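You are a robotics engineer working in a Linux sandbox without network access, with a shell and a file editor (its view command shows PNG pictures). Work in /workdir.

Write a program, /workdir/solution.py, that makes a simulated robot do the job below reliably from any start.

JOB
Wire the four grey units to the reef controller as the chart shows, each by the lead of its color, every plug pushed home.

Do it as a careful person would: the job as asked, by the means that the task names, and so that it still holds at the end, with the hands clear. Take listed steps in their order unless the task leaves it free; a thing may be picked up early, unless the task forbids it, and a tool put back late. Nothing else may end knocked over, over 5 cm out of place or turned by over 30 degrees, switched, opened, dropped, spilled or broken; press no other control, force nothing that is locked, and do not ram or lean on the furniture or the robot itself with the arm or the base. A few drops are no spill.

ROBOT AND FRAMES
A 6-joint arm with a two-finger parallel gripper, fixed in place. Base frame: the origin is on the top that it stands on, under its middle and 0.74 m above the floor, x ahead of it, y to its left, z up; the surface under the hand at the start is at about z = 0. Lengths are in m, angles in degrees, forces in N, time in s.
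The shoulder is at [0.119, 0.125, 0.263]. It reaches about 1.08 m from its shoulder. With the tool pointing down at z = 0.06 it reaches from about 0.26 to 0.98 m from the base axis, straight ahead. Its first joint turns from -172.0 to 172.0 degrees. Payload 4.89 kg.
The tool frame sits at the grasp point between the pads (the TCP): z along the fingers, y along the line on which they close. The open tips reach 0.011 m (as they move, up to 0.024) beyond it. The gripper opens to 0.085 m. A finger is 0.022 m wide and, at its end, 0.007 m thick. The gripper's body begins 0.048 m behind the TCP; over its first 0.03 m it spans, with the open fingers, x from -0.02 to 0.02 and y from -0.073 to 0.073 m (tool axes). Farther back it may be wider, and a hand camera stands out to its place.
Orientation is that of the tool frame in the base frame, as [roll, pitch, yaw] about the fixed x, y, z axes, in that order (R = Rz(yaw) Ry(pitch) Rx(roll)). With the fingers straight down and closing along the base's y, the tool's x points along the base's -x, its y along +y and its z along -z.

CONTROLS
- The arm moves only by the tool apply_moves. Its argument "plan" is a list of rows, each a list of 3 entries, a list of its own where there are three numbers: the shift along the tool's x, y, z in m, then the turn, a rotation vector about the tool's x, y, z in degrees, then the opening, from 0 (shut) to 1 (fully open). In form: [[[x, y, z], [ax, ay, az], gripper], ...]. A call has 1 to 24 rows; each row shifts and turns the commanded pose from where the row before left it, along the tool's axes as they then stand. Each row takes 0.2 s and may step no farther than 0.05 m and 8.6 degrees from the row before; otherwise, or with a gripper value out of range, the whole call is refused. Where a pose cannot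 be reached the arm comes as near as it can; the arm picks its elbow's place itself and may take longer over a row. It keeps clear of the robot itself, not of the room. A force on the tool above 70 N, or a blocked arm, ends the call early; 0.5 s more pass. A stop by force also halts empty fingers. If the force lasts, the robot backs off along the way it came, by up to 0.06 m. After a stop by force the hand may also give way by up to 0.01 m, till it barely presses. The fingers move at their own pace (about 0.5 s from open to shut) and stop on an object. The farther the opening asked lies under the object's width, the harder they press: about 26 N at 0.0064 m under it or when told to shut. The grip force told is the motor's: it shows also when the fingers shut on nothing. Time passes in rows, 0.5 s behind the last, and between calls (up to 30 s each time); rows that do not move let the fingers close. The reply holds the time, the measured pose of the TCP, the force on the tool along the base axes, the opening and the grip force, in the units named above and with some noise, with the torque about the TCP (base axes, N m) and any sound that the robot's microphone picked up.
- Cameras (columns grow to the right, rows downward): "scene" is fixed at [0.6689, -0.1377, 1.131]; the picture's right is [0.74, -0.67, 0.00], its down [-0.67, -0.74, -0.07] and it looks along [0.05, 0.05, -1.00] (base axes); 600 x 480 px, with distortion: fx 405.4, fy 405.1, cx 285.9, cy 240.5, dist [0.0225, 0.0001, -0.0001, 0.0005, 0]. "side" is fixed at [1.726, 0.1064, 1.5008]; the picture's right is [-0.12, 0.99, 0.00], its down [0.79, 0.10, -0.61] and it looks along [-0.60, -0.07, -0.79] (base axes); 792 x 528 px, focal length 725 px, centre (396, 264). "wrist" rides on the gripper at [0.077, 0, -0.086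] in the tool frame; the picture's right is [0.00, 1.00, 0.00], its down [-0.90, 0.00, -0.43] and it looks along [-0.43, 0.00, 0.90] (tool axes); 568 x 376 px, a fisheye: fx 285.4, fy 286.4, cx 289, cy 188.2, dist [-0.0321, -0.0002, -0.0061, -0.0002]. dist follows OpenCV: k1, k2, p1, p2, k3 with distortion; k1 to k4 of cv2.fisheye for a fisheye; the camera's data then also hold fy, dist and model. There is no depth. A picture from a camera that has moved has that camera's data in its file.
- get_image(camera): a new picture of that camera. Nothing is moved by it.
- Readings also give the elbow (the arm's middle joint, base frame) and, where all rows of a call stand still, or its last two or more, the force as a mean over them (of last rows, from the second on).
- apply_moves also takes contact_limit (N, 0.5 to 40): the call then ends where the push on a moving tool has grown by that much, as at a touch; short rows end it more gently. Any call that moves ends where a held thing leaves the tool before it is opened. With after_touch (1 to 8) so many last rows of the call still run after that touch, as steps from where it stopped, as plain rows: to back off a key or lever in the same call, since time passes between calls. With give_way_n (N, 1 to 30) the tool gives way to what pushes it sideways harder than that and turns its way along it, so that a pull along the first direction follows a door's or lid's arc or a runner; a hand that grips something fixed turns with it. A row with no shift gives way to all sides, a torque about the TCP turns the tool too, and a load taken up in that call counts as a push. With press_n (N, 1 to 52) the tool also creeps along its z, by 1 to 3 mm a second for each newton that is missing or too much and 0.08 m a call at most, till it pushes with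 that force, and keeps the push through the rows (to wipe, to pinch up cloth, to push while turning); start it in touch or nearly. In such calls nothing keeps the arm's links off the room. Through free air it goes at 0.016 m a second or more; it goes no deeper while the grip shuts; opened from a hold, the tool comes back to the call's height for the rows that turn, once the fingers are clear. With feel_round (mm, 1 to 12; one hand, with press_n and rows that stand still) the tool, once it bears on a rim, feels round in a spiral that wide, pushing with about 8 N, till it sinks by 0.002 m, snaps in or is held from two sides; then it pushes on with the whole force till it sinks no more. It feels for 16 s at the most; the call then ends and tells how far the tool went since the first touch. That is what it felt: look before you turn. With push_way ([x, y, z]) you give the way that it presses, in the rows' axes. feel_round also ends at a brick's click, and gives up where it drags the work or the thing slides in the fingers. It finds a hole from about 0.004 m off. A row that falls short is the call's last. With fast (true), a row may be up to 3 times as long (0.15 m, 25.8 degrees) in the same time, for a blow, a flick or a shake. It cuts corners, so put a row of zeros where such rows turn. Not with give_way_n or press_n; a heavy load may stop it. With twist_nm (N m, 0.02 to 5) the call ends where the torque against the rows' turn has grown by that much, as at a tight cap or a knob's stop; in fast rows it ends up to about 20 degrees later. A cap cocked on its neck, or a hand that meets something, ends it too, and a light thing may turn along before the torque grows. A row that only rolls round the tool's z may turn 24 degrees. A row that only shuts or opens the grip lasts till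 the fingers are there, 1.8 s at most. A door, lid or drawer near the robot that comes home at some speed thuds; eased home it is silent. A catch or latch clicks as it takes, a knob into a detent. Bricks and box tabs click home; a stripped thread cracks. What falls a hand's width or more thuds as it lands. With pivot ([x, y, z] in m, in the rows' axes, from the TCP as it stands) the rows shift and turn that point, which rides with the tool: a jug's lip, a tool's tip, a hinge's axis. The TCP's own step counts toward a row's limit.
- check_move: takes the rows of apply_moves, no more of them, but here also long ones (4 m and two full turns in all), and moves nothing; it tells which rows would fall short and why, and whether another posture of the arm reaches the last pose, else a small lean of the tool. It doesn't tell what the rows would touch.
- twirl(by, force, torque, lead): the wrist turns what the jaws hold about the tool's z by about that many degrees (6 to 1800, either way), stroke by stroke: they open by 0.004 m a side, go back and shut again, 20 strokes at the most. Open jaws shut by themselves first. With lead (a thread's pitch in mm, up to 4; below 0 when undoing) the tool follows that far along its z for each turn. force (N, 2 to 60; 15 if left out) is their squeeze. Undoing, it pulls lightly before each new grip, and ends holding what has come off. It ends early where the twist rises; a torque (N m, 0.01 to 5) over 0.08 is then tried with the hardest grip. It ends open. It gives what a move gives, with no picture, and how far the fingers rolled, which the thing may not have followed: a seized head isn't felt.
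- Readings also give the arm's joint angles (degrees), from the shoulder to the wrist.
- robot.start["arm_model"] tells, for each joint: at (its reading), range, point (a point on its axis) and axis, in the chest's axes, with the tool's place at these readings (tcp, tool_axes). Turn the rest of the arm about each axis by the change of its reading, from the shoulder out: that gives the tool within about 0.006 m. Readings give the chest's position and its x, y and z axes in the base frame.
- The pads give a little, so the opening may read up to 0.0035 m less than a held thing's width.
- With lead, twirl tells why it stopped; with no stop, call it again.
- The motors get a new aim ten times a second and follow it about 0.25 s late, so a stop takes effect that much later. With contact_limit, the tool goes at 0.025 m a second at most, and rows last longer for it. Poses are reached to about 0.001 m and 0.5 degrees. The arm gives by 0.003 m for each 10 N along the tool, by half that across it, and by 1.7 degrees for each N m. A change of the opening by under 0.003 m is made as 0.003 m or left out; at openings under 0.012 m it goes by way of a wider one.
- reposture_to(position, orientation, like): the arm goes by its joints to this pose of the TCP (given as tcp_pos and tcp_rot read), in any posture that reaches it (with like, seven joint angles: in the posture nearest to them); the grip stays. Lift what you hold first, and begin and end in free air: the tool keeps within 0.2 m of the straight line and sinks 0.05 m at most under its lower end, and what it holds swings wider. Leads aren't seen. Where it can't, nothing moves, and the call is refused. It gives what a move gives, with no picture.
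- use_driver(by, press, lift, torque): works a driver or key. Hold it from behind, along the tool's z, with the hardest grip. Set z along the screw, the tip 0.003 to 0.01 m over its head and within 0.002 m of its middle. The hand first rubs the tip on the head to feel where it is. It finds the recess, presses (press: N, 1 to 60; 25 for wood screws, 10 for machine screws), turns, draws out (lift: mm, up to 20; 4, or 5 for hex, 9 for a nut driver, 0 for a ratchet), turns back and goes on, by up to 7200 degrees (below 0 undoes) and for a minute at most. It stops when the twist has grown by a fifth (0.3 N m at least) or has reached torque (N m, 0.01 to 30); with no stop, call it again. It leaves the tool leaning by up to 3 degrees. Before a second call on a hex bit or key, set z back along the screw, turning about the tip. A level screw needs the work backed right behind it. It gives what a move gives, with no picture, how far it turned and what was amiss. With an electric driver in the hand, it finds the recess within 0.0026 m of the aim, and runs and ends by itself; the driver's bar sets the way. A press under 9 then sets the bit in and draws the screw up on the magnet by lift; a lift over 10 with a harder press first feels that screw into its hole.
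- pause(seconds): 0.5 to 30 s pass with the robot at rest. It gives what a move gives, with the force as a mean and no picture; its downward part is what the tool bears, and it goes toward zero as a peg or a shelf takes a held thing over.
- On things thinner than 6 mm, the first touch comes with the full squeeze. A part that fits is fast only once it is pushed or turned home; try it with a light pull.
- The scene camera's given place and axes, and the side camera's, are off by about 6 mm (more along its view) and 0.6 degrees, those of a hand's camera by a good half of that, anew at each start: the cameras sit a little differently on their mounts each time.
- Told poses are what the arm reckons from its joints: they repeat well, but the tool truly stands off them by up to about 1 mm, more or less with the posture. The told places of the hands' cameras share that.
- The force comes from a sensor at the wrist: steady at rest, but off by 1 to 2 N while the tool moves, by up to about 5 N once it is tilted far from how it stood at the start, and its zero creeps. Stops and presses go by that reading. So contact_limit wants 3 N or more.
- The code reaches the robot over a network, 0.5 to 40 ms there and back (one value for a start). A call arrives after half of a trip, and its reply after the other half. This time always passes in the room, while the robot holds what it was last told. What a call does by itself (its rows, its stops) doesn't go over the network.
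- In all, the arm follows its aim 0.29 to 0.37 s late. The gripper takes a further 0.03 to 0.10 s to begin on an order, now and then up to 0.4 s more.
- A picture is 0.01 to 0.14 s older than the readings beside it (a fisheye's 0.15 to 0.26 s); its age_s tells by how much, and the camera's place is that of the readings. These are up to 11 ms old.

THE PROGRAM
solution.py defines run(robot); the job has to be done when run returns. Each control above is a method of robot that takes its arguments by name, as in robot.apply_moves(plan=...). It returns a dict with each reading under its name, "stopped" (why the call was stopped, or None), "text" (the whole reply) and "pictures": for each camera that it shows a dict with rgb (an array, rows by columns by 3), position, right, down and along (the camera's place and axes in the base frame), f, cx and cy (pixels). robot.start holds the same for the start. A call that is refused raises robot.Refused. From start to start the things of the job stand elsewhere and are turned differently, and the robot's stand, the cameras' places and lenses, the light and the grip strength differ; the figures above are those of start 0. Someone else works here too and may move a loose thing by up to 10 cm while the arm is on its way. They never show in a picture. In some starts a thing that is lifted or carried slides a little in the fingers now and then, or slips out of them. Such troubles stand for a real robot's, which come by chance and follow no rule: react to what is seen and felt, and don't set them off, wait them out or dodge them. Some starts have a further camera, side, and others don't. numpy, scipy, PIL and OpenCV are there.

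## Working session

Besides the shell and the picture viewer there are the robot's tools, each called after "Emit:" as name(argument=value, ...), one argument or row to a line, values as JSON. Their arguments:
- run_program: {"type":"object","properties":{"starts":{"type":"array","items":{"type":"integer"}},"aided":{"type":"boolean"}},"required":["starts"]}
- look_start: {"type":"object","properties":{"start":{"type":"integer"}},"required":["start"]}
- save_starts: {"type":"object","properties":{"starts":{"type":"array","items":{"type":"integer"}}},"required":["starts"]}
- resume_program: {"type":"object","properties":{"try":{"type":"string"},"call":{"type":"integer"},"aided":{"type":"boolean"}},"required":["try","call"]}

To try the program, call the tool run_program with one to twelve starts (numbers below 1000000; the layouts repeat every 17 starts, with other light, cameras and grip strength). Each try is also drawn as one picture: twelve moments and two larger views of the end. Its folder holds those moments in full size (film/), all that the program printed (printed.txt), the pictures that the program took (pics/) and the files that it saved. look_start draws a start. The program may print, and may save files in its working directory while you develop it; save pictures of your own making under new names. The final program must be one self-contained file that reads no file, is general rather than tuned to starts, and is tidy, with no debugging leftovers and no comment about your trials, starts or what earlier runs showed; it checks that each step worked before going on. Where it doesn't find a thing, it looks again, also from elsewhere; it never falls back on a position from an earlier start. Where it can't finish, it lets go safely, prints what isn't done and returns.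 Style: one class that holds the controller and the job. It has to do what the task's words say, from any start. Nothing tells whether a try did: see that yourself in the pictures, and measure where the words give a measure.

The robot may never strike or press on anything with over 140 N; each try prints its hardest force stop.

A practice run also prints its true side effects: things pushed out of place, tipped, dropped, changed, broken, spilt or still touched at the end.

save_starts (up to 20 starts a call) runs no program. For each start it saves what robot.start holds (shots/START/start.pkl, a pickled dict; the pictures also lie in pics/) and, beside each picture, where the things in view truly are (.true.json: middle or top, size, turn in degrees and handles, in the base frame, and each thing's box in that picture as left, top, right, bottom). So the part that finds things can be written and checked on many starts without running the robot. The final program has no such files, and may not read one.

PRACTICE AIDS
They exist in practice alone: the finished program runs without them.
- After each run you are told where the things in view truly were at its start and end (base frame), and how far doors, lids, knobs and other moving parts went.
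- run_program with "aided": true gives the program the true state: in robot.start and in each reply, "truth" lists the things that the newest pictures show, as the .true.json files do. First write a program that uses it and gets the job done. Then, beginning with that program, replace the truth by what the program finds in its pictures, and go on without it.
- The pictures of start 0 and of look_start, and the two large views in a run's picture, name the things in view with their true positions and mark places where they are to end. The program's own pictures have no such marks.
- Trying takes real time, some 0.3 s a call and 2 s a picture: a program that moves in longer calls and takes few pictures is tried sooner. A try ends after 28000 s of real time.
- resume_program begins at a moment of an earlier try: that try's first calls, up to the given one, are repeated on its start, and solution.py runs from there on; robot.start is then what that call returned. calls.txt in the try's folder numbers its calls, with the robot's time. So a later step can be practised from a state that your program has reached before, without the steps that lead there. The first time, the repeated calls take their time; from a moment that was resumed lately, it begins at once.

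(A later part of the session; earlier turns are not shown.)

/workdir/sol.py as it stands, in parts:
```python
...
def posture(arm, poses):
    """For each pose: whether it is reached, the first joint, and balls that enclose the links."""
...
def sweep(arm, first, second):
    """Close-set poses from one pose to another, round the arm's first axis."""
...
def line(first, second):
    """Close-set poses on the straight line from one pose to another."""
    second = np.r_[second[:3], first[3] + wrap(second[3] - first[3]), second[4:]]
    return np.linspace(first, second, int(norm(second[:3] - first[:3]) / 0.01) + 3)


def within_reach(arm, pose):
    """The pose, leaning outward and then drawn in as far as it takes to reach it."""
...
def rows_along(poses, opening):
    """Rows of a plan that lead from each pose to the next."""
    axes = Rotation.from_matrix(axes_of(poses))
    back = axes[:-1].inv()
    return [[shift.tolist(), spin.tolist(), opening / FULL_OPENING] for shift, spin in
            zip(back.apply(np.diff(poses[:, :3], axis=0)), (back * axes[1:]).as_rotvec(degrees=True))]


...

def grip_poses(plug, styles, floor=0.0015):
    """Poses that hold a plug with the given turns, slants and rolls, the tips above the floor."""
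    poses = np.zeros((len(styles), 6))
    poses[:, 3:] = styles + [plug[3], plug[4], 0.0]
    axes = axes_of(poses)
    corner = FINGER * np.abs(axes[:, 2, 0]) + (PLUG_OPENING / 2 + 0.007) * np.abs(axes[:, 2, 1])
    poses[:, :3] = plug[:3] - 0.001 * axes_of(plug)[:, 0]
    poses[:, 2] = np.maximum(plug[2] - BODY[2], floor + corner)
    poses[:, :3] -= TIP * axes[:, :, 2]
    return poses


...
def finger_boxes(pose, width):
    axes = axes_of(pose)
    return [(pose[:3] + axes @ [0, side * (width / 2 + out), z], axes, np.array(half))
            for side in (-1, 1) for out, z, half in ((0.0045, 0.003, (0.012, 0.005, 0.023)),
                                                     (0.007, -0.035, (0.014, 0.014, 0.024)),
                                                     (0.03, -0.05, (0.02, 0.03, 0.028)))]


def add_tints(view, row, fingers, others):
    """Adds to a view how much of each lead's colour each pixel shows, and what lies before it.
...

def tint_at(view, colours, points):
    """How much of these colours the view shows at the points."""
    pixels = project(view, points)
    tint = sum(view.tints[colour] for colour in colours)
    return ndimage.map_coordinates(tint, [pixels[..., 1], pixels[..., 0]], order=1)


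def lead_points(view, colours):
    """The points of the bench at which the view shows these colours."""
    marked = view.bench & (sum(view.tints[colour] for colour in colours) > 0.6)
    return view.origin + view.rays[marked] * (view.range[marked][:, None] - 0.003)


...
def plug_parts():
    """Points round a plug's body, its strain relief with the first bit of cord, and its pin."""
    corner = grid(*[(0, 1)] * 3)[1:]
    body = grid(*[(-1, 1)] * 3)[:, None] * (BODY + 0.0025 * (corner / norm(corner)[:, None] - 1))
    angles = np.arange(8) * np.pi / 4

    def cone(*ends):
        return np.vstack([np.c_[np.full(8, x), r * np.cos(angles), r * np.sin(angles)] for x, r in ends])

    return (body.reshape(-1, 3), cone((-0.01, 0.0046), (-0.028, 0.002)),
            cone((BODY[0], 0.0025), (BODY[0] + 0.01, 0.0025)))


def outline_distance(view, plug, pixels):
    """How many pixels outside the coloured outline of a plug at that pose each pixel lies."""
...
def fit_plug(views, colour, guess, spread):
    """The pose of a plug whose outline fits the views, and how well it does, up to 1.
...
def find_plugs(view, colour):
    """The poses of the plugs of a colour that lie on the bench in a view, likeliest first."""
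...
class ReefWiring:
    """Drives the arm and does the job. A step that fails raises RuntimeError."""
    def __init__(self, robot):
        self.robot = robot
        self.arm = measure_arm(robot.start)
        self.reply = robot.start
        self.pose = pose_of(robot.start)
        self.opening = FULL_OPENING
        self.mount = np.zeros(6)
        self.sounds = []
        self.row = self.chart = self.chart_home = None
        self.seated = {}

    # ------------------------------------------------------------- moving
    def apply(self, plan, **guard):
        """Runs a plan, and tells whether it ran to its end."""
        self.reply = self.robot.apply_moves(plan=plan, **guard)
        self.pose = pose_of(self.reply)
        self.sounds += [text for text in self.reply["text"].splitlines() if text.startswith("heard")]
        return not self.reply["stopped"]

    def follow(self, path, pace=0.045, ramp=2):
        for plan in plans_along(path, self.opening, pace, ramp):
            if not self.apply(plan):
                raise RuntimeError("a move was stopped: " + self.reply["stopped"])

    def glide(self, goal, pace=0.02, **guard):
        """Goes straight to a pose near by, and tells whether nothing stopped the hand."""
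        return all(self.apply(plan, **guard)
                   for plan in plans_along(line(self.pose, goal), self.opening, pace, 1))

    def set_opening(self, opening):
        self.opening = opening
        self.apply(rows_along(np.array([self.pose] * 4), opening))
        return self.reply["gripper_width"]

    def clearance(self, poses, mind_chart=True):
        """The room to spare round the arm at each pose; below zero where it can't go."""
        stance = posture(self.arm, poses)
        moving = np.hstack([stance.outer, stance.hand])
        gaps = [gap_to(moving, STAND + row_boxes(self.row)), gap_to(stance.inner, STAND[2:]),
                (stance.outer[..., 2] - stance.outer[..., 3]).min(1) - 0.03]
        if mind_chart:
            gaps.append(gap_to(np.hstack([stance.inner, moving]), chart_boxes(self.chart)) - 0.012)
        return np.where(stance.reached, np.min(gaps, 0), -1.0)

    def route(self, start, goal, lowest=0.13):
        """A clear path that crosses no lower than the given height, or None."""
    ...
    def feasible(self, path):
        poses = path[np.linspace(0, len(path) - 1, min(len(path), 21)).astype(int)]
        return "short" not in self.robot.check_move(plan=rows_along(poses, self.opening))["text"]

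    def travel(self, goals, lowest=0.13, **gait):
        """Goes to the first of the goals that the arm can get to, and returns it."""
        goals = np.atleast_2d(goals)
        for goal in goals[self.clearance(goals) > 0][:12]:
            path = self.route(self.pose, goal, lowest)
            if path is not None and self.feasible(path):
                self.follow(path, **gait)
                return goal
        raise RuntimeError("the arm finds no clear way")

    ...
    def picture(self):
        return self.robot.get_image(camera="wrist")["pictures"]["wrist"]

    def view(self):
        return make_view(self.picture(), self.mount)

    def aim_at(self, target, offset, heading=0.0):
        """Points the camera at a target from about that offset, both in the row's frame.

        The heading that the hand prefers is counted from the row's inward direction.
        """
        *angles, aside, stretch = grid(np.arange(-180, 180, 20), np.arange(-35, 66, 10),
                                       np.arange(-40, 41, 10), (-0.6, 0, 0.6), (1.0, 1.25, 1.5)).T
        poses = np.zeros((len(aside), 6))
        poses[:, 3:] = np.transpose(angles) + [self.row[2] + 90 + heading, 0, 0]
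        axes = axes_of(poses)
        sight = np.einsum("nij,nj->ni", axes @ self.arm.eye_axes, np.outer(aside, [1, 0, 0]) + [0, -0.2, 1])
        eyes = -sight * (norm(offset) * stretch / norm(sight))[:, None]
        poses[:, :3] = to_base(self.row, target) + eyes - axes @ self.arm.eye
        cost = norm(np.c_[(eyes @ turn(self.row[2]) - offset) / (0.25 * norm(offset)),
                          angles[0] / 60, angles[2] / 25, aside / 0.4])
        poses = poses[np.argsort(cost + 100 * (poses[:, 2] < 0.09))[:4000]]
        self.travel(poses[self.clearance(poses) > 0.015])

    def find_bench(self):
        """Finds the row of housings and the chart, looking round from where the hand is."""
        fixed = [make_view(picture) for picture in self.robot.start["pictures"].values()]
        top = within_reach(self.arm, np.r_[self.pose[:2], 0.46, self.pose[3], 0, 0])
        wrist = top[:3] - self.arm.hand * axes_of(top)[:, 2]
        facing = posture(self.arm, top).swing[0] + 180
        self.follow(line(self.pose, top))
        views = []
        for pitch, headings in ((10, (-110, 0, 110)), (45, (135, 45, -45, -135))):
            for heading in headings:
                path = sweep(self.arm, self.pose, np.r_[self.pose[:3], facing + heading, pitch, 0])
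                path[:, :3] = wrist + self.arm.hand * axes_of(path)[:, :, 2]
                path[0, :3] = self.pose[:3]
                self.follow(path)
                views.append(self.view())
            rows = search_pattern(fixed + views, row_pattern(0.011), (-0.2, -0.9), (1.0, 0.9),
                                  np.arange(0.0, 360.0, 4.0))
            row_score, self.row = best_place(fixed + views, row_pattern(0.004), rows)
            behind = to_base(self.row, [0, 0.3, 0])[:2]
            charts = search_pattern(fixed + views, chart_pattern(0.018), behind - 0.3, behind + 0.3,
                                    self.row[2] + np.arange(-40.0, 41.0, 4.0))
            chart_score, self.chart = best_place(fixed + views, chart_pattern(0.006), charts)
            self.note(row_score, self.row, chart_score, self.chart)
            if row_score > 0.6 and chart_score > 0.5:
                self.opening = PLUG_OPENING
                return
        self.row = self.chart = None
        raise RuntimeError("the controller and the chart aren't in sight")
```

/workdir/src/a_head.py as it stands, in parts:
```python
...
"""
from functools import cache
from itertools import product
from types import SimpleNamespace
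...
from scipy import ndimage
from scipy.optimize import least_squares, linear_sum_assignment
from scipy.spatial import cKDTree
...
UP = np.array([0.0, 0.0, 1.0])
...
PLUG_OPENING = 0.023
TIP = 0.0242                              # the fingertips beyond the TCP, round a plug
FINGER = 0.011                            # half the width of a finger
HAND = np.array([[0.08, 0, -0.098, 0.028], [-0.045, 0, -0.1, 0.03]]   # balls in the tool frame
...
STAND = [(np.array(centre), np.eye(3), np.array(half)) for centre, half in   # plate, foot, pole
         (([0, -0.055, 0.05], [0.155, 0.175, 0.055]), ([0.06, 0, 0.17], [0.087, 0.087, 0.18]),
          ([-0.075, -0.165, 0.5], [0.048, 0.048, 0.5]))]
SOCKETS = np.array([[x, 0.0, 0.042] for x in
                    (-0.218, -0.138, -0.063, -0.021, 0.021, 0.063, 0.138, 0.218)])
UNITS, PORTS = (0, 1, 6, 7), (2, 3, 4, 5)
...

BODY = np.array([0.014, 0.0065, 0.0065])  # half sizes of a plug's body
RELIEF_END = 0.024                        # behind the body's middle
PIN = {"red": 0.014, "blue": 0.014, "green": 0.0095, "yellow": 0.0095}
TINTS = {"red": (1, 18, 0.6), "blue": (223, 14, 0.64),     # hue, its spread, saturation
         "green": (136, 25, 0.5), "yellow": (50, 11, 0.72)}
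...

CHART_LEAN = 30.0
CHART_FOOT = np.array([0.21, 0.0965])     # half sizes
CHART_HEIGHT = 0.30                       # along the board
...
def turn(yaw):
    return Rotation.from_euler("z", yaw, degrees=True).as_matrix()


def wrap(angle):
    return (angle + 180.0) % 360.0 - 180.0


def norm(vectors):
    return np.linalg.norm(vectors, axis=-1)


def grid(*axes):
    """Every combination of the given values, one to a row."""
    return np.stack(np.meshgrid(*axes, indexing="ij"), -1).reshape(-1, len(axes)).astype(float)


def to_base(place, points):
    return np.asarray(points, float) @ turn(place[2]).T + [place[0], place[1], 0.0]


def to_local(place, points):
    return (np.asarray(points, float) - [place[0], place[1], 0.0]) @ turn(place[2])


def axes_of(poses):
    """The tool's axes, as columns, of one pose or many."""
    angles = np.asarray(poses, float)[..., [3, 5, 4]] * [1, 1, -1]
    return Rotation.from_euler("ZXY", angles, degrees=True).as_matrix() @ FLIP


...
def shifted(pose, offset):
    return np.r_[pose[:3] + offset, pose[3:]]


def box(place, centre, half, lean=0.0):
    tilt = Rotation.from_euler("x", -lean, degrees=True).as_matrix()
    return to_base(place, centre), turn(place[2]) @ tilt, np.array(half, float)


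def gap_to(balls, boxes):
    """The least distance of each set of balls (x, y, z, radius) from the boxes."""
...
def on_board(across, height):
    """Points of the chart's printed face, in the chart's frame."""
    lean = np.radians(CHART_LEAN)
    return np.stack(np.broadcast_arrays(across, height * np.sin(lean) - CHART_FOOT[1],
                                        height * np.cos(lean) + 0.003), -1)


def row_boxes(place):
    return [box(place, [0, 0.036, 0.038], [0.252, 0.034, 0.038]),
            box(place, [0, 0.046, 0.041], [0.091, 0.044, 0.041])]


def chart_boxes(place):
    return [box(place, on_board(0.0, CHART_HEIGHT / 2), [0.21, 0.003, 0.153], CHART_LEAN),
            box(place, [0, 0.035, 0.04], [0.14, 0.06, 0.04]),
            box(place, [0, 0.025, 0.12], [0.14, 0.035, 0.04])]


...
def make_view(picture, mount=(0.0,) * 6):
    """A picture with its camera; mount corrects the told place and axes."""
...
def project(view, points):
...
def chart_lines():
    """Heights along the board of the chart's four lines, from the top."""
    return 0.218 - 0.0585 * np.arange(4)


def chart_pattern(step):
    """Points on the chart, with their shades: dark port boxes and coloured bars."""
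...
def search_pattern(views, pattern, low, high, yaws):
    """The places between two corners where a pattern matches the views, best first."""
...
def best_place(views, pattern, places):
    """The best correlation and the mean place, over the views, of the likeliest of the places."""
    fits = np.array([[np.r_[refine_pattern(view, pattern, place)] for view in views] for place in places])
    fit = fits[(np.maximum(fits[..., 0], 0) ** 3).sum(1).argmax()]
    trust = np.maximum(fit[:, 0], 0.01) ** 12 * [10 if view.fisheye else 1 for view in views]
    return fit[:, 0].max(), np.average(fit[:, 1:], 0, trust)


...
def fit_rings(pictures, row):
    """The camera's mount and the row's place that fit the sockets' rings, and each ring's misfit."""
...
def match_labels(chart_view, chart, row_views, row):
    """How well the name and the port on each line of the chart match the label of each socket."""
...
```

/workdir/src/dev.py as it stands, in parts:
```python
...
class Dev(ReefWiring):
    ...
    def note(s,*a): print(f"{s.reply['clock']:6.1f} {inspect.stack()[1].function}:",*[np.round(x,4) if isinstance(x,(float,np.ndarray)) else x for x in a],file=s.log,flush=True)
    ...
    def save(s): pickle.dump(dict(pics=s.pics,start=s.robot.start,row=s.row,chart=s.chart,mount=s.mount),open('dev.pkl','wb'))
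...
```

```bash
cd /workdir && python - <<'E'
s=open('/workdir/src/c_plugs.py').read()
s=s.replace("BODY + 0.0025 *","BODY + 0.0037 *").replace("cone((-0.01, 0.0046), (-0.028, 0.002))","cone((-0.01, 0.0052), (-0.028, 0.0019))")
s+='''

def crowding(view, plug):
    """The share of the fingers' way to a plug that cords take up."""
    beside = np.arange(0.008, 0.021, 0.002)
    points = to_base(plug[[0, 1, 3]], grid(np.arange(-0.013, 0.012, 0.002), np.r_[beside, -beside], [0.002]))
    pixels = project(view, points)
    tint = ndimage.map_coordinates(sum(view.tints.values()), pixels.T[::-1], order=1)
    return np.mean((tint > 0.5) & (outline_distance(view, plug, pixels) > 1.5))


def crossings_over(view, colour):
    """How often other leads cut a lead's line in a view."""
    own = view.bench & (view.tints[colour] > 0.3)
    pieces = ndimage.label(own, np.ones((3, 3)))[0]
    joined = ndimage.label(ndimage.binary_dilation(sum(view.tints.values()) > 0.3, iterations=2))[0]
    long = own & (np.bincount(pieces.ravel())[pieces] > 25)
    return len(np.unique(pieces[long])) - len(np.unique(joined[long]))


def line_colours(view, chart):
    """How much of each colour, in the order of TINTS, the view shows on each line of the chart."""
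    bars = on_board(np.arange(-0.06, 0.09, 0.003), chart_lines()[:, None] - 0.006)
    pixels = np.moveaxis(project(view, to_base(chart, bars)), -1, 0)[::-1]
    return np.array([ndimage.map_coordinates(ndimage.maximum_filter(tint, 5), pixels, order=1).mean(1)
                     for tint in view.tints.values()]).T


def assigned(scores):
    """The best column for each row, no two alike, and the lead over the next best choice."""
    rows = range(len(scores))
    ranked = sorted(((scores[rows, order].sum(), order) for order in permutations(rows)), reverse=True)
    return ranked[0][1], ranked[0][0] - ranked[1][0]
'''
a=s.index('def tint_at'); b=s.index('def lead_points'); s=s[:a]+s[b:]
open('/workdir/src/c_plugs.py','w').write(s)
s=open('/workdir/src/a_head.py').read()
s=s.replace('[0.014, 0.0065, 0.0065]) ','[0.0145, 0.0065, 0.0065])').replace('import product','import permutations, product').replace(', linear_sum_assignment','').replace('from functools','from contextlib import suppress\nfrom functools')
s=s.replace("RELIEF_END = 0.024                        # behind the body's middle\n","CARRY_HEIGHT = 0.57                       # a hanging lead clears the housings\n")
open('/workdir/src/a_head.py','w').write(s)
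s=open('/workdir/src/b_arm.py').read()
s=s[:s.index('def grip_poses')]+'''def grip_poses(plug, floor):
    """Poses that grip a plug with the fingertips above the floor, and how awkward each is."""
    styles = grid((0, -6, 6, -12, 12), (8, 14, 20, 26, 32, 38, 3, -8, -18, -28), (0, -6, 6, -12, 12))
    poses = np.zeros((len(styles), 6))
    poses[:, 3:] = styles + [plug[3], plug[4], 0.0]
    axes = axes_of(poses)
    corner = FINGER * np.abs(axes[:, 2, 0]) + (PLUG_OPENING / 2 + 0.007) * np.abs(axes[:, 2, 1])
    poses[:, :3] = plug[:3] - 0.001 * axes_of(plug)[:, 0]
    poses[:, 2] = np.maximum(plug[2] - BODY[2], floor + corner)
    shallow = poses[:, 2] - plug[2] + BODY[2]
    poses[:, :3] -= TIP * axes[:, :, 2]
    cost = norm((styles - [0, 8, 0]) / [10, 15, 12]) + (shallow / 0.007) ** 2 + 3 * (styles[:, 1] < 0)
    return poses[np.argsort(cost)], np.sort(cost)


def backed_off(poses, distance):
    """The poses drawn back along the fingers."""
    poses = np.array(poses)
    poses[..., :3] -= distance * axes_of(poses)[..., 2]
    return poses


def chart_grips(place):
    """The two poses that hold the chart by the middle of its top edge."""
    edge = to_base(place, on_board(0.0, CHART_HEIGHT - 0.012))
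    return np.array([np.r_[edge, place[2], 0, -CHART_LEAN], np.r_[edge, place[2] + 180, 0, CHART_LEAN]])
'''
open('/workdir/src/b_arm.py','w').write(s)
s=open('/workdir/src/d_1move.py').read()
s=s.replace('''        self.seated = {}
''','''        self.wiring = {}     # colour: its two sockets, from the left
        self.seated = {}     # socket: the colour of the plug in it
        self.last_seen = {}  # colour: where a loose plug of it was, in the row's frame
        self.misses = []     # where grips were tried
        self.held = None     # the held plug's middle in the tool frame, and the fingers' slant to it
''')
s=s.replace('''        gaps = [gap_to(moving, STAND + row_boxes(self.row)), gap_to(stance.inner, STAND[2:]),
''','''        gaps = [gap_to(moving, STAND + row_boxes(self.row)), gap_to(stance.inner, STAND[2:]),
                gap_to(stance.hand, self.seated_boxes()),
''')
s=s.replace('''    def clearance(self''','''    def seated_boxes(self):
        return [box(self.row, SOCKETS[socket] - [0, 0.02, 0], [BODY[1], 0.02, BODY[2]])
                for socket in self.seated]

    def clearance(self''')
s=s.replace('''    def view(self):
        return make_view(self.picture(), self.mount)
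''','''    def view(self):
        return add_tints(make_view(self.picture(), self.mount), self.row,
                         finger_boxes(self.pose, self.reply["gripper_width"]),
                         STAND + chart_boxes(self.chart) + self.seated_boxes())
''')
s=s.replace('''        self.travel(poses[self.clearance(poses) > 0.015])
''','''        poses = poses[self.clearance(poses) > 0.015]
        if not len(poses):
            raise RuntimeError("the camera can't get a view")
        self.travel(poses[np.sort(np.unique(posture(self.arm, poses).swing // 4, return_index=True)[1])])
''').replace("(0.25 * norm(offset))","(0.15 * norm(offset))")
s=s.replace('''        """Goes to the first of the goals that the arm can get to, and returns it."""
        goals = np.atleast_2d(goals)
        for goal in goals[self.clearance(goals) > 0][:12]:
            path = self.route(self.pose, goal, lowest)
            if path is not None and self.feasible(path):
                self.follow(path, **gait)
                return goal
''','''        """Goes to the first of the goals that the arm can get to, and returns its index."""
        for index in np.flatnonzero(self.clearance(goals) > 0)[:12]:
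            path = self.route(self.pose, goals[index], lowest)
            if path is not None and self.feasible(path):
                self.follow(path, **gait)
                return index
''')
s=s.replace('''    def set_opening(''','''    def nudge(self, offset, rows=1):
        """Shifts the aim of the arm, which gives where it presses on something."""
        shares = np.r_[np.linspace(0, 1, rows + 1), 1, 1]
        return self.apply(rows_along(np.array([shifted(self.pose, share * offset) for share in shares]),
                                     self.opening))

    def force(self):
        return np.array(self.reply["contact_force"], float)

    def set_opening(''')
open('/workdir/src/d_1move.py','w').write(s)
s=open('/workdir/src/d_2setup.py').read()
s=s.replace("views.append(self.view())","views.append(make_view(self.picture()))")
s+='''
    def look_at_chart(self, aside=0.0):
        """Takes a view of the chart and measures its place anew."""
        about = self.chart[2] - self.row[2]
        self.aim_at(to_local(self.row, to_base(self.chart, on_board(0.0, 0.11))),
                    turn(about) @ [aside, -0.22, 0.26], about)
        view = self.view()
        places = search_pattern([view], chart_pattern(0.018), self.chart[:2] - 0.15, self.chart[:2] + 0.15,
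                                self.chart[2] + np.arange(-40.0, 41.0, 4.0))
        score, place = best_place([view], chart_pattern(0.004), [self.chart] + places[:2])
        self.note(score, place, place - self.chart)
        if score < 0.5:
            raise RuntimeError("the chart isn't where it was")
        self.chart = place
        return view

    def locate_sockets(self):
        """Measures the row's place and the camera's mount on the sockets; returns the views."""
        pictures = []
        for looks in (((0.17, 0), (0.0, 0), (-0.17, 0), (-0.13, -130), (0.13, 130)),
                      ((0.2, 150), (0.0, 110), (-0.2, -150), (0.0, -60))):
            for x, heading in looks:
                with suppress(RuntimeError):
                    self.aim_at([x, 0, 0.045], [0, -0.14, 0.17], heading)
                    pictures.append(self.picture())
            mount, row, misfits = fit_rings(pictures, self.row)
            self.note(mount * 1000, row, len(misfits), np.median(misfits))
            if (misfits < 0.6).sum() >= 18:
                self.mount, self.row = mount, row
                return [make_view(picture, mount) for picture in pictures]
        raise RuntimeError("the sockets can't be made out")

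    def read_chart(self, row_views):
        """Reads which lead goes to which unit and port, by the labels on the housings."""
        for aside in (0.0, 0.1, -0.1):
            view = self.look_at_chart(aside)
            labels = match_labels(view, self.chart, row_views, self.row)
            choices, leads = zip(*map(assigned, (line_colours(view, self.chart),
                                                 labels[:, UNITS], labels[:, PORTS])))
            self.note(choices, np.array(leads))
            if min(leads) > 0.2:
                self.wiring = {list(TINTS)[colour]: sorted((UNITS[unit], PORTS[port]))
                               for colour, unit, port in zip(*choices)}
                return
        raise RuntimeError("the chart can't be read")

    # ---------------------------------------------------------- the chart

    def make_room(self, poses=()):
        """Sets the chart aside if the shoulder's swing, or the arm at the poses, would meet it."""
        over_bench = to_base(self.row, grid(np.linspace(-0.48, 0.48, 25), (-0.02, 0.1), [0.3]))
        balls = posture(self.arm, [within_reach(self.arm, np.r_[point, self.row[2] + 90, 8, 0])
                                   for point in over_bench]).inner.reshape(-1, 4)
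        for pose in poses:
            stance = posture(self.arm, pose)
            balls = np.vstack([balls, stance.inner[0], stance.outer[0], stance.hand[0]])
        if gap_to(balls, chart_boxes(self.chart)) > 0.022:
            return
        leads = np.zeros((0, 3))
        for side in (0.38, -0.38):
            with suppress(RuntimeError):
                self.aim_at([side, 0.15, 0], [0, 0, 0.45])
                leads = np.vstack([leads, lead_points(self.view(), TINTS)])
        self.look_at_chart()
        foot = grid((-1, 1), (-1, 1), [0]) * np.r_[CHART_FOOT, 0]
        rear = max(0.46, to_local(self.row, to_base(self.chart, foot))[:, 1].max() + 0.002)
        board = on_board(*grid(np.linspace(-0.21, 0.21, 15), np.linspace(0.06, CHART_HEIGHT, 9)).T)
        moves = grid(np.arange(-0.3, 0.301, 0.01), np.arange(-0.1, 0.101, 0.02), (0, -10, 10))
        for move in moves[np.argsort(norm(moves / [1, 0.5, 150]))]:
            place = self.chart + turn(self.row[2]) @ move
            x, y, _ = to_local(self.row, to_base(place, foot)).T
            if (np.abs(x).max() < 0.55 and y.min() > 0.12 and y.max() < rear
                    and gap_to(balls, chart_boxes(place)) > 0.033
                    and gap_to(np.c_[to_base(place, board), np.zeros(len(board))], STAND) > 0.005
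                    and (np.abs(to_local(place, leads)[:, :2]) < CHART_FOOT + 0.008).all(1).sum() < 10):
                if self.chart_home is None:
                    self.chart_home = self.chart
                self.move_chart(place)
                return
        raise RuntimeError("there is no room to set the chart aside")

    def move_chart(self, place):
        """Carries the chart by its top edge to a place, and looks whether it stands there."""
        self.note(self.chart, place)
        side = self.travel(backed_off(chart_grips(self.chart), 0.07))
        grip, goal = chart_grips(self.chart)[side], chart_grips(place)[side]
        self.set_opening(0.05)
        try:
            if not self.glide(grip, contact_limit=5) or not 0.001 < self.set_opening(0.0) < 0.008:
                raise RuntimeError("the chart's edge wasn't gripped")
            self.glide(shifted(grip, 0.008 * UP), pace=0.004)
            self.follow(line(self.pose, shifted(goal, 0.008 * UP)), pace=0.012, ramp=4)
            self.chart = place
            self.glide(goal, pace=0.003, contact_limit=8)
        finally:
            self.set_opening(0.05)
            self.glide(backed_off(self.pose, 0.07))
            self.opening = PLUG_OPENING
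        self.look_at_chart()
        if norm(self.chart[:2] - place[:2]) > 0.025:
            raise RuntimeError("the chart doesn't stand where it was put")

    def restore_chart(self):
        """Puts the chart back if it was set aside."""
        for _ in range(3):
            if self.chart_home is None:
                return
            with suppress(RuntimeError):
                self.look_at_chart()
                away = self.chart - self.chart_home
                if norm(away[:2]) > 0.015:
                    self.move_chart(self.chart_home + away * 0.006 / norm(away[:2]))
                self.chart_home = None
'''
open('/workdir/src/d_2setup.py','w').write(s)
E
cat > src/d_3job.py <<'E'

    # ---------------------------------------------------------- the plugs

    def open_sockets(self, colour):
        return [socket for socket in self.wiring[colour] if socket not in self.seated]

    def seat_of(self, socket):
        """The pose of a plug that is home in a socket."""
        return np.r_[to_base(self.row, SOCKETS[socket] - [0, BODY[0], 0]), self.row[2] + 90, 0, 0]

    def hand_for(self, plug):
        """The pose of the hand that puts the held plug at a pose."""
        pose = plug + [0, 0, 0, 0, self.held.slant, 0]
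        return shifted(pose, -axes_of(pose) @ self.held.middle)

    def hand_at(self, x, y, z):
        """The pose that puts the held plug at a point of the row's frame, pointing inward."""
        return self.hand_for(np.r_[to_base(self.row, [x, y, z]), self.row[2] + 90, 0, 0])

    def grips_for(self, view, plug, mind_chart=True):
        """The clear grips of a plug, best first, and how awkward each is."""
        poses, costs = grip_poses(plug, 0.0046 if crowding(view, plug) > 0.02 else 0.0013)
        clear = ((self.clearance(poses, mind_chart) > 0.001)
                 & (self.clearance(backed_off(poses, HOVER / 2), mind_chart) > 0.001)
                 & (self.clearance(backed_off(poses, HOVER), mind_chart) > 0.001))
        return poses[clear], costs[clear]

    def choose_plug(self, colours):
        """Looks for loose plugs of these colours.

        Returns the colour and pose of the easiest one, and a point toward the lead's other end.
        """
        spots = [self.last_seen[colour] for colour in colours if colour in self.last_seen]
        for spot in spots + SEARCH_SPOTS:
            try:
                self.aim_at([spot[0], spot[1], 0], [0, -0.04, 0.4 if spot[1] > 0 else 0.3])
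            except RuntimeError:
                continue
            view, options = self.view(), []
            for colour in colours:
                plugs = find_plugs(view, colour)
                for plug in plugs:
                    self.last_seen[colour] = to_local(self.row, plug[:3])
                    others = [other[:3] for other in plugs if other is not plug]
                    costs = self.grips_for(view, plug)[1]
                    cost = (min(costs, default=20) + min(crossings_over(view, colour), 2)
                            + 2 * sum(norm(miss - plug[:3]) < 0.02 for miss in self.misses))
                    self.note(colour, to_local(self.row, plug[:3]), round(wrap(plug[3] - self.row[2] - 90)), costs[:1], cost)
                    options.append((cost, colour, plug, (others or [lead_points(view, [colour]).mean(0)])[0]))
            if options:
                return min(options, key=lambda option: option[0])[1:]
        raise RuntimeError("no loose plug is in sight")

    def measure_plug(self, colour, plug):
        """Measures a plug from two sides, ending above it. Returns its pose and its grips."""
        for _ in range(3):
            spot, about = to_local(self.row, plug[:3]), plug[3] - self.row[2]
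            aside = 0.08 * turn(about)[:, 1]
            from_row = spot - [np.clip(spot[0], -0.25, 0.25), 0.04, 0]
            self.aim_at(spot, np.sign(aside @ from_row) * aside + 0.21 * UP, about - 90)
            first = self.view()
            plugs = find_plugs(first, colour)
            if not plugs:
                break
            plug = plugs[norm(np.array(plugs)[:, :3] - plug[:3]).argmin()]
            grips = self.grips_for(first, plug)[0]
            if not len(grips):
                return plug, grips
            self.travel(backed_off(grips, HOVER), lowest=0.1)
            second = self.view()
            plug, score = fit_plug([first, second], colour, plug, [0.004, 0.004, 0.006, 8, 12, 0])
            self.note(colour, to_local(self.row, plug[:3]), plug[3:], score, crowding(second, plug))
            if score > 0.75:
                if plug[2] < BODY[2] + 0.002 and abs(plug[4]) < 4:
                    plug[[2, 4]] = BODY[2], 0.0
                return plug, self.grips_for(second, plug)[0]
        raise RuntimeError(f"the {colour} plug can't be made out")

    def pick(self, colour, plug, grips):
        """Grips a plug."""
        self.misses.append(plug[:3])
        grip = grips[self.travel(backed_off(grips, HOVER), lowest=0.07)]
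        self.glide(backed_off(grip, 0.02))
        if not self.glide(grip, contact_limit=6):
            self.glide(shifted(self.pose, 0.0015 * UP))
        middle = (plug[:3] - self.pose[:3]) @ axes_of(self.pose) * [1, 0, 1]
        slant = self.pose[4] - plug[4]
        width = self.set_opening(0.0)
        self.note(colour, grip[3:] - plug[3:], (self.pose - grip)[:3] * 1000, middle * 1000, width, self.force())
        if not 0.0105 < width < 0.015:
            raise RuntimeError(f"the {colour} plug wasn't gripped")
        self.held = SimpleNamespace(colour=colour, middle=middle, slant=slant)

    def sits_well(self):
        """Looks at the held plug, and tells whether it still sits well enough to be plugged in."""
        if self.reply["gripper_width"] < 0.009:
            raise RuntimeError("the plug slipped out")
        expected = shifted(self.pose, axes_of(self.pose) @ self.held.middle) - [0, 0, 0, 0, self.held.slant, 0]
        plug, score = fit_plug([self.view()], self.held.colour, expected, [0.003, 0.0005, 0.001, 1, 4, 0])
        slid = (plug - expected)[:3] @ axes_of(expected)
        self.note(slid * 1000, (plug - expected)[3:], score, self.reply["gripper_width"])
        return score > 0.6 and norm(slid) < 0.006 and self.held.slant > 0

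    def carry(self, corners, pace):
        """Takes the hanging lead smoothly through the poses, and tells whether there was a way."""
        corners = [self.pose, *corners]
        path = np.vstack([sweep(self.arm, *pair) for pair in zip(corners, corners[1:])])
        leaning = np.array([within_reach(self.arm, pose) for pose in path])
        path = np.vstack([path[:1], ndimage.uniform_filter1d(leaning, 5, 0, mode="nearest"), leaning[-1:]])
        room = self.clearance(path)
        if room.min() < min(room[0], 0.003) - 0.003 or not self.feasible(path):
            return False
        self.follow(path, pace, ramp=6)
        return True

    def bring_lead(self, toward, landing):
        """Lifts a whole lead clear, and lowers it in front of the row at x = landing."""
        above = self.hand_at(landing, -0.012, CARRY_HEIGHT)
        over = np.r_[(self.pose[:2] + toward[:2]) / 2, above[2], self.pose[3], self.held.slant, 0]
        if not any(self.carry([shifted(over, share * (above - over)[:3])], 0.035) for share in (0, 0.2, 0.4, 0.7)):
            raise RuntimeError("the lead can't be lifted")
        if not (self.carry([above], 0.03) and self.carry([self.hand_at(landing, -0.02, 0.3),
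                                                          self.hand_at(landing, -0.05, 0.085)], 0.025)):
            raise RuntimeError("the lead can't be brought to the front")

    def free_spot(self, near, low, high):
        """The x between low and high in front of the row that is best for a loose plug."""
        xs = np.arange(low, high, 0.005)
        room = np.abs(xs[:, None] - SOCKETS[list(self.seated), 0]).min(1, initial=0.07)
        return xs[(room - 0.1 * np.abs(xs - near)).argmax()]

    def push_home(self, home):
        """Pushes the held plug on toward its home. Tells whether it snapped in."""
        inward = turn(self.row[2])[:, 1]
        rest, heard = self.force(), len(self.sounds)
        self.nudge((home - self.pose)[:3] - inward * (PIN[self.held.colour] - 0.001), rows=2)
        for _ in range(20):
            push, short = (rest - self.force()) @ inward, (home - self.pose)[:3] @ inward
            self.note(round(short * 1000, 1), (self.force() - rest) @ turn(self.row[2]), np.array(self.reply["torque"]) @ turn(self.row[2]))
            snapped = any("snap" in sound for sound in self.sounds[heard:])
            on_rim = short > PIN[self.held.colour] - 0.003
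            if snapped or push > (14 if on_rim else 52) or not self.nudge(0.0025 * inward):
                break
        self.nudge(-inward * max((rest - self.force()) @ inward - 1, 0) / ARM_STIFFNESS)
        return any("snap" in sound for sound in self.sounds[heard:])

    def plug_in(self, socket):
        """Puts the held plug into a socket, feeling above and below for the hole if need be."""
        home = self.hand_for(self.seat_of(socket))
        before = -turn(self.row[2])[:, 1] * (PIN[self.held.colour] + 0.007)
        self.travel([shifted(home, 1.3 * before)], lowest=0.105, pace=0.025)
        if not self.sits_well():
            raise RuntimeError("the plug sits badly in the fingers")
        for rise in (0.0, 0.0035, -0.0035, 0.007, -0.007):
            self.glide(shifted(home, before + rise * UP))
            if self.push_home(shifted(home, rise * UP)):
                colour = self.held.colour
                self.release()
                self.seated[socket] = colour
                return
            self.nudge(0.6 * before)
        raise RuntimeError("the plug didn't go home")

    def release(self):
        self.held = None
        self.set_opening(PLUG_OPENING)
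        self.glide(backed_off(self.pose, 0.05))

    def lay_down(self):
        """Lowers what the fingers still hold onto the table, and lets go."""
        if self.held and self.reply["gripper_width"] > 0.002:
            x, y, _ = to_local(self.row, self.pose[:3])
            if abs(x) < 0.3 and y < 0.12:
                spot = self.free_spot(x, x - 0.03, x + 0.03)
                self.last_seen[self.held.colour] = spot, -0.08
                with suppress(RuntimeError):
                    self.travel([self.hand_at(spot, -0.085, 0.03)], lowest=0.105, pace=0.025)
            down = line(self.pose, np.r_[self.pose[:2], TIP + 0.003, self.pose[3:]])
            down = down[:max(1, np.cumprod(self.clearance(down) > -0.003).sum())]
            self.glide(down[max(len(down) - 4, 0)])
            self.glide(down[-1], contact_limit=4)
        self.held = None
        self.set_opening(PLUG_OPENING)
        if self.pose[2] < 0.08:
            self.glide(backed_off(self.pose, 0.05))

    def wire_one_plug(self):
        """Seats the loose plug of a lead that is half done, or else the first plug of another."""
        colours = ([colour for colour in self.wiring if len(self.open_sockets(colour)) == 1]
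                   or [colour for colour in self.wiring if self.open_sockets(colour)])
        colour, plug, toward = self.choose_plug(colours)
        to_right = (toward - plug[:3]) @ axes_of(plug)[:, 1] > 0
        plug, grips = self.measure_plug(colour, plug)
        if not len(grips):
            self.misses.append(plug[:3])
            raise RuntimeError(f"the {colour} plug can't be gripped where it lies")
        self.pick(colour, plug, grips)
        self.follow(line(self.pose, backed_off(self.pose, HOVER)), pace=0.02)
        sockets = self.open_sockets(colour)
        socket = sockets[0 if to_right else -1]
        if len(sockets) == 2:
            reach = SOCKETS[socket, 0] + np.array([0.15, 0.09, 0.21]) * (1 if to_right else -1)
            landing = self.free_spot(reach[0], reach.min(), reach.max())
            self.bring_lead(toward, landing)
            self.last_seen[colour] = landing, -0.08
        self.plug_in(socket)

    def inspect(self):
        """Looks at every seated plug, and forgets those that aren't home."""
        for x in (-0.17, 0.0, 0.17):
            near = [socket for socket in self.seated if abs(SOCKETS[socket, 0] - x) < 0.08]
            if not near:
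                continue
            self.aim_at([x, -0.02, 0.042], [0, -0.02, 0.2])
            view = self.view()
            for socket in near:
                seat = self.seat_of(socket)
                plug, score = fit_plug([view], self.seated[socket], seat, [0.004, 0.001, 0, 2, 0, 0])
                out = (seat - plug)[:3] @ axes_of(seat)[:, 0]
                self.note(socket, self.seated[socket], out * 1000, score)
                if score < 0.5 or out > 0.003:
                    del self.seated[socket]

    # ------------------------------------------------------------ the job

    def wire_all(self):
        for _ in range(20):
            try:
                heard = len(self.sounds)
                self.wire_one_plug()
                if len(self.seated) == len(SOCKETS) or any("pop" in sound for sound in self.sounds[heard:]):
                    self.inspect()
                if len(self.seated) == len(SOCKETS):
                    return
            except RuntimeError as setback:
                self.note("SETBACK", setback)
                self.lay_down()

    def run(self):
        try:
            self.find_bench()
            self.make_room()
            self.read_chart(self.locate_sockets())
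            self.wire_all()
        except RuntimeError as setback:
            print("Stopped:", setback)
        self.restore_chart()
        if self.chart_home is not None:
            print("Not done: the chart isn't back in its place")
        for colour in TINTS:
            if colour not in self.wiring or self.open_sockets(colour):
                print(f"Not done: the {colour} lead isn't plugged in at both ends")


def run(robot):
    ReefWiring(robot).run()
E
python - <<'E'
s=open('/workdir/src/a_head.py').read()
s=s.replace('''FINGER = 0.011 ''','''HOVER = 0.07                              # from the last look to the grip
ARM_STIFFNESS = 3300.0                    # N/m, across the fingers
FINGER = 0.011 ''')
s=s.replace('''
CHART_LEAN = 30''','''SEARCH_SPOTS = [(0.4, 0.08), (-0.4, 0.08), (-0.3, -0.08), (0.0, -0.08), (0.3, -0.08),
                (0.4, 0.3), (0.0, 0.13), (-0.4, 0.3)]

CHART_LEAN = 30''').replace("CARRY_HEIGHT = 0.57","CARRY_HEIGHT = 0.55")
open('/workdir/src/a_head.py','w').write(s)
E
cat > src/full.py <<'E'
def run(robot):
    j=Dev(robot)
    try: j.run()
    except Exception: traceback.print_exc()
    j.note('END',j.seated); j.save()
E
python build.py dev full; python -m pyflakes sol.py 2>/dev/null
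```

```text
(no output)
```

Emit:
run_program(
  starts=[7,1],
  aided=true,
)

```text
start 7: the program ran to its end; ended at 545 s after 384 calls; force stops 0; side effects: none; picture: runs/011_start7/film.png
truly, at the start (base frame, m): red control lead middle [0.538, -0.77, 0.003]; red plug middle [0.413, -0.843, 0.007], turned 91.0 degrees; red plug middle [0.41, -0.703, 0.007], turned 91.0 degrees; blue control lead middle [0.449, 0.009, 0.003]; blue plug middle [0.336, 0.02, 0.007], turned 71.0 degrees; blue plug middle [0.354, 0.071, 0.007], turned 71.0 degrees; green control lead middle [0.313, -0.712, 0.003]; green plug middle [0.205, -0.684, 0.007], turned 61.0 degrees; green plug middle [0.232, -0.637, 0.007], turned 61.0 degrees; yellow control lead middle [0.572, 0.021, 0.003]; yellow plug middle [0.443, -0.041, 0.007], turned 87.0 degrees; yellow plug middle [0.452, 0.098, 0.007], turned 87.0 degrees; wiring chart middle [0.178, -0.375, 0.133], turned 97.0 degrees
truly, at the end (base frame, m): red control lead middle [0.582, -0.453, 0.016]; red plug middle [0.463, -0.558, 0.042], turned 90.0 degrees; red plug middle [0.462, -0.361, 0.042], turned 91.0 degrees; blue control lead middle [0.558, -0.378, 0.02]; blue plug middle [0.462, -0.478, 0.042], turned 90.0 degrees; blue plug middle [0.463, -0.277, 0.042], turned 90.0 degrees; green control lead middle [0.559, -0.302, 0.022]; green plug middle [0.464, -0.403, 0.042], turned 90.0 degrees; green plug middle [0.465, -0.202, 0.042], turned 89.0 degrees; yellow control lead middle [0.583, -0.224, 0.016]; yellow plug middle [0.465, -0.319, 0.042], turned 90.0 degrees; yellow plug middle [0.465, -0.122, 0.041], turned 90.0 degrees; wiring chart middle [0.178, -0.375, 0.133], turned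 97.0 degrees

start 1: the program ran to its end; ended at 47 s after 20 calls; force stops 0; side effects: none; picture: runs/011_start1/film.png
truly, at the start (base frame, m): red control lead middle [0.261, -0.325, 0.004]; red plug middle [0.134, -0.256, 0.007], turned 31.0 degrees; red plug middle [0.253, -0.183, 0.007], turned 31.0 degrees; blue control lead middle [0.739, 0.282, 0.003]; blue plug middle [0.648, 0.349, 0.007], turned 39.0 degrees; blue plug middle [0.69, 0.384, 0.007], turned 39.0 degrees; green control lead middle [0.363, -0.341, 0.003]; green plug middle [0.26, -0.301, 0.007], turned 55.0 degrees; green plug middle [0.291, -0.257, 0.007], turned 55.0 degrees; yellow control lead middle [0.827, 0.168, 0.003]; yellow plug middle [0.706, 0.244, 0.007], turned 28.0 degrees; yellow plug middle [0.829, 0.311, 0.007], turned 28.0 degrees; wiring chart middle [0.346, 0.081, 0.133], turned 42.0 degrees
truly, at the end (base frame, m): red control lead middle [0.261, -0.325, 0.004]; red plug middle [0.134, -0.256, 0.007], turned 31.0 degrees; red plug middle [0.253, -0.183, 0.007], turned 31.0 degrees; blue control lead middle [0.739, 0.282, 0.003]; blue plug middle [0.648, 0.349, 0.007], turned 39.0 degrees; blue plug middle [0.69, 0.384, 0.007], turned 39.0 degrees; green control lead middle [0.363, -0.341, 0.003]; green plug middle [0.26, -0.301, 0.007], turned 55.0 degrees; green plug middle [0.291, -0.257, 0.007], turned 55.0 degrees; yellow control lead middle [0.827, 0.168, 0.003]; yellow plug middle [0.706, 0.244, 0.007], turned 28.0 degrees; yellow plug middle [0.829, 0.311, 0.007], turned 28.0 degrees; wiring chart middle [0.346, 0.081, 0.133], turned 42.0 degrees
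Stopped: the arm finds no clear way
Not done: the red lead isn't plugged in at both ends
Not done: the blue lead isn't plugged in at both ends
Not done: the green lead isn't plugged in at both ends
Not done: the yellow lead isn't plugged in at both ends
```

```bash
cd /workdir; grep -v ' pic ' runs/011_start1/log.txt | cut -c1-150; grep -v ' pic ' runs/011_start7/log.txt | cut -c1-150 | head -75;  grep -E 'SETBACK|inspect:' runs/011_start7/log.txt
```

```text
  13.6 find_bench: 0.9058 [ 0.5735 -0.0678 44.9756] 0.8041 [ 0.3437  0.0836 42.2258]
  43.6 look_at_chart: 0.7537 [ 0.3477  0.0816 42.4758] [ 0.004 -0.002  0.25 ]
  43.6 move_chart: [ 0.3477  0.0816 42.4758] [ 0.475   0.1805 52.4758]
  47.1 look_at_chart: 0.7543 [ 0.3467  0.0806 42.4758] [-0.001 -0.001  0.   ]
  47.1 run: END {}
  15.5 find_bench: 0.9058 [ 0.452  -0.3398 90.1486] 0.7847 [ 0.1751 -0.3763 96.4026]
  49.3 locate_sockets: [-1.8409  1.2083  0.5076 -0.2664 -0.8386  2.8397] [ 0.4498 -0.3398 89.9928] 36 0.0511
  58.6 look_at_chart: 0.7707 [ 0.1761 -0.3773 96.4026] [ 0.001 -0.001  0.   ]
  58.6 read_chart: ((0, 1, 2, 3), (0, 1, 2, 3), (1, 3, 0, 2)) [2.     0.8205 0.5081]
  66.4 choose_plug: blue [0.4094 0.0942 0.0066] -20 [0.1535] 0.1535
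  66.4 choose_plug: blue [0.3584 0.1123 0.0066] -19 [0.1489] 0.1489
  66.4 choose_plug: yellow [0.2981 0.0068 0.0066] -3 [1.6123] 2.6123
  66.4 choose_plug: yellow [ 0.4378 -0.0018  0.0066] -4 [0.1461] 1.1461
  72.0 measure_plug: blue [0.3588 0.1116 0.008 ] [161.0452   0.9784   0.    ] 0.9354 0.0
  78.7 pick: blue [0. 8. 0.] [ 0.2213 -0.3257 -0.2954] [ 1.9037  0.     20.3552] 0.0133 [0.3 0.1 0.5]
 101.4 sits_well: [-1.8183 -0.2164  0.0186] [ 0.1976 -7.6787  0.    ] 0.9415 0.0129
 104.3 push_home: 12.8 [-1.8    -0.3002 -0.1   ] [-0.01  0.06  0.04]
 105.6 push_home: 10.9 [-2.5997 -2.2003 -1.1   ] [-0.06  0.09  0.08]
 106.8 push_home: 9.7 [-3.6992 -6.6005 -0.8   ] [-0.13  0.05  0.1 ]
 108.0 push_home: 7.1 [-3.2993 -5.7004 -1.2   ] [-0.12  0.1   0.1 ]
 109.2 push_home: 6.1 [-4.3988 -9.3006 -2.    ] [-0.29  0.12  0.12]
 110.4 push_home: 5.0 [ -3.5982 -14.5005  -3.3   ] [-0.34  0.07  0.09]
 111.6 push_home: 4.3 [ -4.4976 -18.9006  -4.8   ] [-0.48    0.1399  0.14  ]
 112.8 push_home: 3.6 [ -4.5969 -24.5006  -5.8   ] [-0.6     0.1499  0.13  ]
 114.0 apply: None ['heard: snap'] [   0.4688   -0.4779    0.0627 -179.8885    6.6       0.0993] [22.1, -3.8, -4.7]
 114.0 push_home: -0.2 [ -4.4973 -21.6006  -4.9   ] [-0.5     0.0699  0.08  ]
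 121.3 choose_plug: blue [ 0.0585 -0.0631  0.007 ] -46 [0.1228] 0.1228
 127.0 measure_plug: blue [ 0.0584 -0.0636  0.0073] [134.2643   1.0047   0.    ] 0.948 0.0
 133.8 pick: blue [0. 8. 0.] [ 0.3934  0.1532 -0.3954] [ 1.6113 -0.     20.3457] 0.0129 [-0.6  0.   0.7]
 138.6 sits_well: [-2.1553  1.1365  0.1336] [ 1.0239 -3.7308  0.    ] 0.8294 0.0133
 141.7 push_home: 13.3 [-0.1 -0.2 -0.7] [0.02 0.   0.  ]
 142.9 push_home: 10.9 [-0.1997 -2.6    -1.    ] [-0.02 -0.02  0.  ]
 144.1 push_home: 8.6 [ 0.8005 -3.7999 -0.5   ] [-0.01  0.02 -0.02]
 145.3 push_home: 6.5 [-0.1993 -5.2    -0.8   ] [-0.11  0.04  0.01]
 146.5 push_home: 5.1 [ 0.001 -7.9   -1.   ] [-0.23  0.05  0.  ]
 147.7 push_home: 3.0 [ 0.6012 -9.4999 -0.8   ] [-0.21  0.05 -0.01]
 149.0 apply: None ['heard: snap'] [   0.4695   -0.2771    0.0623 -179.6134    7.7      -0.0991] [8.9, 0.9, -0.4]
 149.0 push_home: 0.7 [ 0.9012 -9.0999 -0.6   ] [-0.26  0.04 -0.02]
 157.0 choose_plug: yellow [ 0.4381 -0.0021  0.0072] -4 [0.0987] 0.0987
 157.0 choose_plug: yellow [0.2985 0.0069 0.007 ] -2 [0.9683] 0.9683
 162.0 measure_plug: yellow [ 0.4382 -0.0024  0.0077] [176.1887   2.0391   0.    ] 0.9291 0.0
 168.8 pick: yellow [0. 8. 0.] [-0.0737 -0.4191  0.4046] [ 1.476   0.     21.0169] 0.0133 [-0.3  0.3  0.6]
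 190.1 sits_well: [-1.0092  0.6835  0.5043] [ 1.464  -1.9528  0.    ] 0.7214 0.0129
 193.1 push_home: 8.7 [-0.2997 -2.3    -3.3   ] [-0.15  0.09  0.02]
 194.3 push_home: 7.8 [-1.6993 -5.6002 -4.1   ] [-0.26  0.02  0.04]
 195.5 push_home: 6.5 [ 0.1012 -9.5    -5.5   ] [-0.31  0.02  0.  ]
 196.7 push_home: 5.4 [  0.602  -16.1999  -6.2   ] [-0.48    0.0099 -0.01  ]
 197.9 push_home: 4.4 [  0.1026 -20.3     -7.6   ] [-0.62    0.0199  0.    ]
 199.2 push_home: 3.8 [  0.2032 -25.3     -6.5   ] [-0.7     0.0699  0.01  ]
 200.4 apply: None ['heard: snap'] [   0.4694   -0.1219    0.0625 -179.7777    6.4       0.1988] [24.2, 1.2, -6.3]
 200.4 push_home: 0.7 [  0.903  -23.8999  -6.7   ] [-0.75   -0.0101 -0.03  ]
 207.4 choose_plug: yellow [ 0.0882 -0.0881  0.0072] 13 [0.1003] 0.1003
 212.6 measure_plug: yellow [ 0.0883 -0.0886  0.0085] [192.7018  -0.0483   0.    ] 0.936 0.0
 219.4 pick: yellow [0. 8. 0.] [-0.2705 -0.1595  0.8046] [ 1.2562  0.     21.3688] 0.0129 [-0.1 -0.5  3. ]
 223.9 sits_well: [-1.1741  1.125   0.3681] [ 2.6404 -1.8957  0.    ] 0.606 0.0129
 226.9 push_home: 8.6 [-1.9997 -2.1003 -0.8   ] [-0.03 -0.01  0.02]
 228.1 push_home: 7.2 [-2.2994 -4.5003 -1.2   ] [-0.14  0.09  0.06]
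 229.3 push_home: 5.6 [-3.9989 -8.4005 -1.1   ] [-0.21  0.1   0.09]
 230.6 push_home: 4.3 [ -2.7985 -11.7004  -1.8   ] [-0.34  0.11  0.07]
 231.8 apply: None ['heard: snap'] [  0.4698  -0.3192   0.0633 180.       7.1     -0.    ] [11.3, -2.9, -2.1]
 231.8 push_home: 1.4 [ -3.3986 -10.8004  -2.1   ] [-0.29  0.12  0.06]
 245.7 choose_plug: red [-0.5032  0.0344  0.0066] 3 [0.8724] 1.8724
 245.7 choose_plug: red [-0.3632  0.0378  0.0067] 1 [0.1435] 1.1435
 245.7 choose_plug: green [-0.3445  0.2443  0.0066] -29 [1.3238] 1.3238
 245.7 choose_plug: green [-0.2972  0.2182  0.0066] -29 [2.6107] 2.6107
 252.9 measure_plug: red [-0.3628  0.0377  0.007 ] [181.1816   0.951    0.    ] 0.9477 0.0
 259.8 pick: red [0. 8. 0.] [-0.4363 -0.4424  0.3046] [ 1.0462  0.     20.962 ] 0.0129 [-0.5  0.2  0.6]
 281.6 sits_well: [-1.6956  0.9576  0.2577] [ 1.2236 -4.5843  0.    ] 0.8201 0.0129
 284.6 push_home: 12.9 [-0.3 -0.1 -1. ] [-0.01 -0.05 -0.03]
 285.8 push_home: 11.0 [-0.9999 -1.0001 -1.2   ] [-0.1   0.06  0.04]
 287.0 push_home: 8.5 [-1.9997 -2.2003 -0.6   ] [-0.1   0.03  0.04]
 288.2 push_home: 6.5 [-1.5994 -4.4002 -1.1   ] [-0.08  0.1   0.06]
 289.5 push_home: 5.0 [-0.599  -7.6001 -1.6   ] [-0.23  0.05  0.02]
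 290.7 push_home: 2.6 [-0.1991 -7.5    -2.    ] [-0.21  0.04  0.01]
 291.9 apply: None ['heard: snap'] [   0.4683   -0.3609    0.0624 -179.9861    8.        0.099 ] [8.8, -0.8, -1.7]
 291.9 push_home: -0.0 [-0.499  -8.3001 -2.    ] [-0.26 -0.04 -0.03]
 298.7 choose_plug: red [-0.2249 -0.0841  0.007 ] 18 [0.1096] 1.1096
 304.2 measure_plug: red [-0.2245 -0.0842  0.0069] [197.5828   0.5068   0.    ] 0.9486 0.0
 311.0 pick: red [0. 8. 0.] [-0.5497 -0.029  -0.2954] [ 0.9797 -0.     20.3413] 0.0129 [-0.4  0.   0.9]
 315.3 sits_well: [-1.7187  0.9923  0.3039] [ 1.232  -4.3837  0.    ] 0.904 0.0129
 372.9 wire_all: SETBACK the plug sits badly in the fingers
 417.3 wire_all: SETBACK the plug sits badly in the fingers
 495.4 wire_all: SETBACK the plug sits badly in the fingers
 539.4 inspect: 1 blue -1.0271 0.8838
 539.4 inspect: 0 red 0.7218 0.9221
 542.3 inspect: 5 blue -4.2729 0.8328
 542.3 inspect: 4 yellow 1.4602 0.9339
 542.3 inspect: 3 red -0.3115 0.8924
 542.3 inspect: 2 green -3.1665 0.8318
 545.2 inspect: 7 yellow 1.0673 0.9281
 545.2 inspect: 6 green -0.3319 0.9064
```

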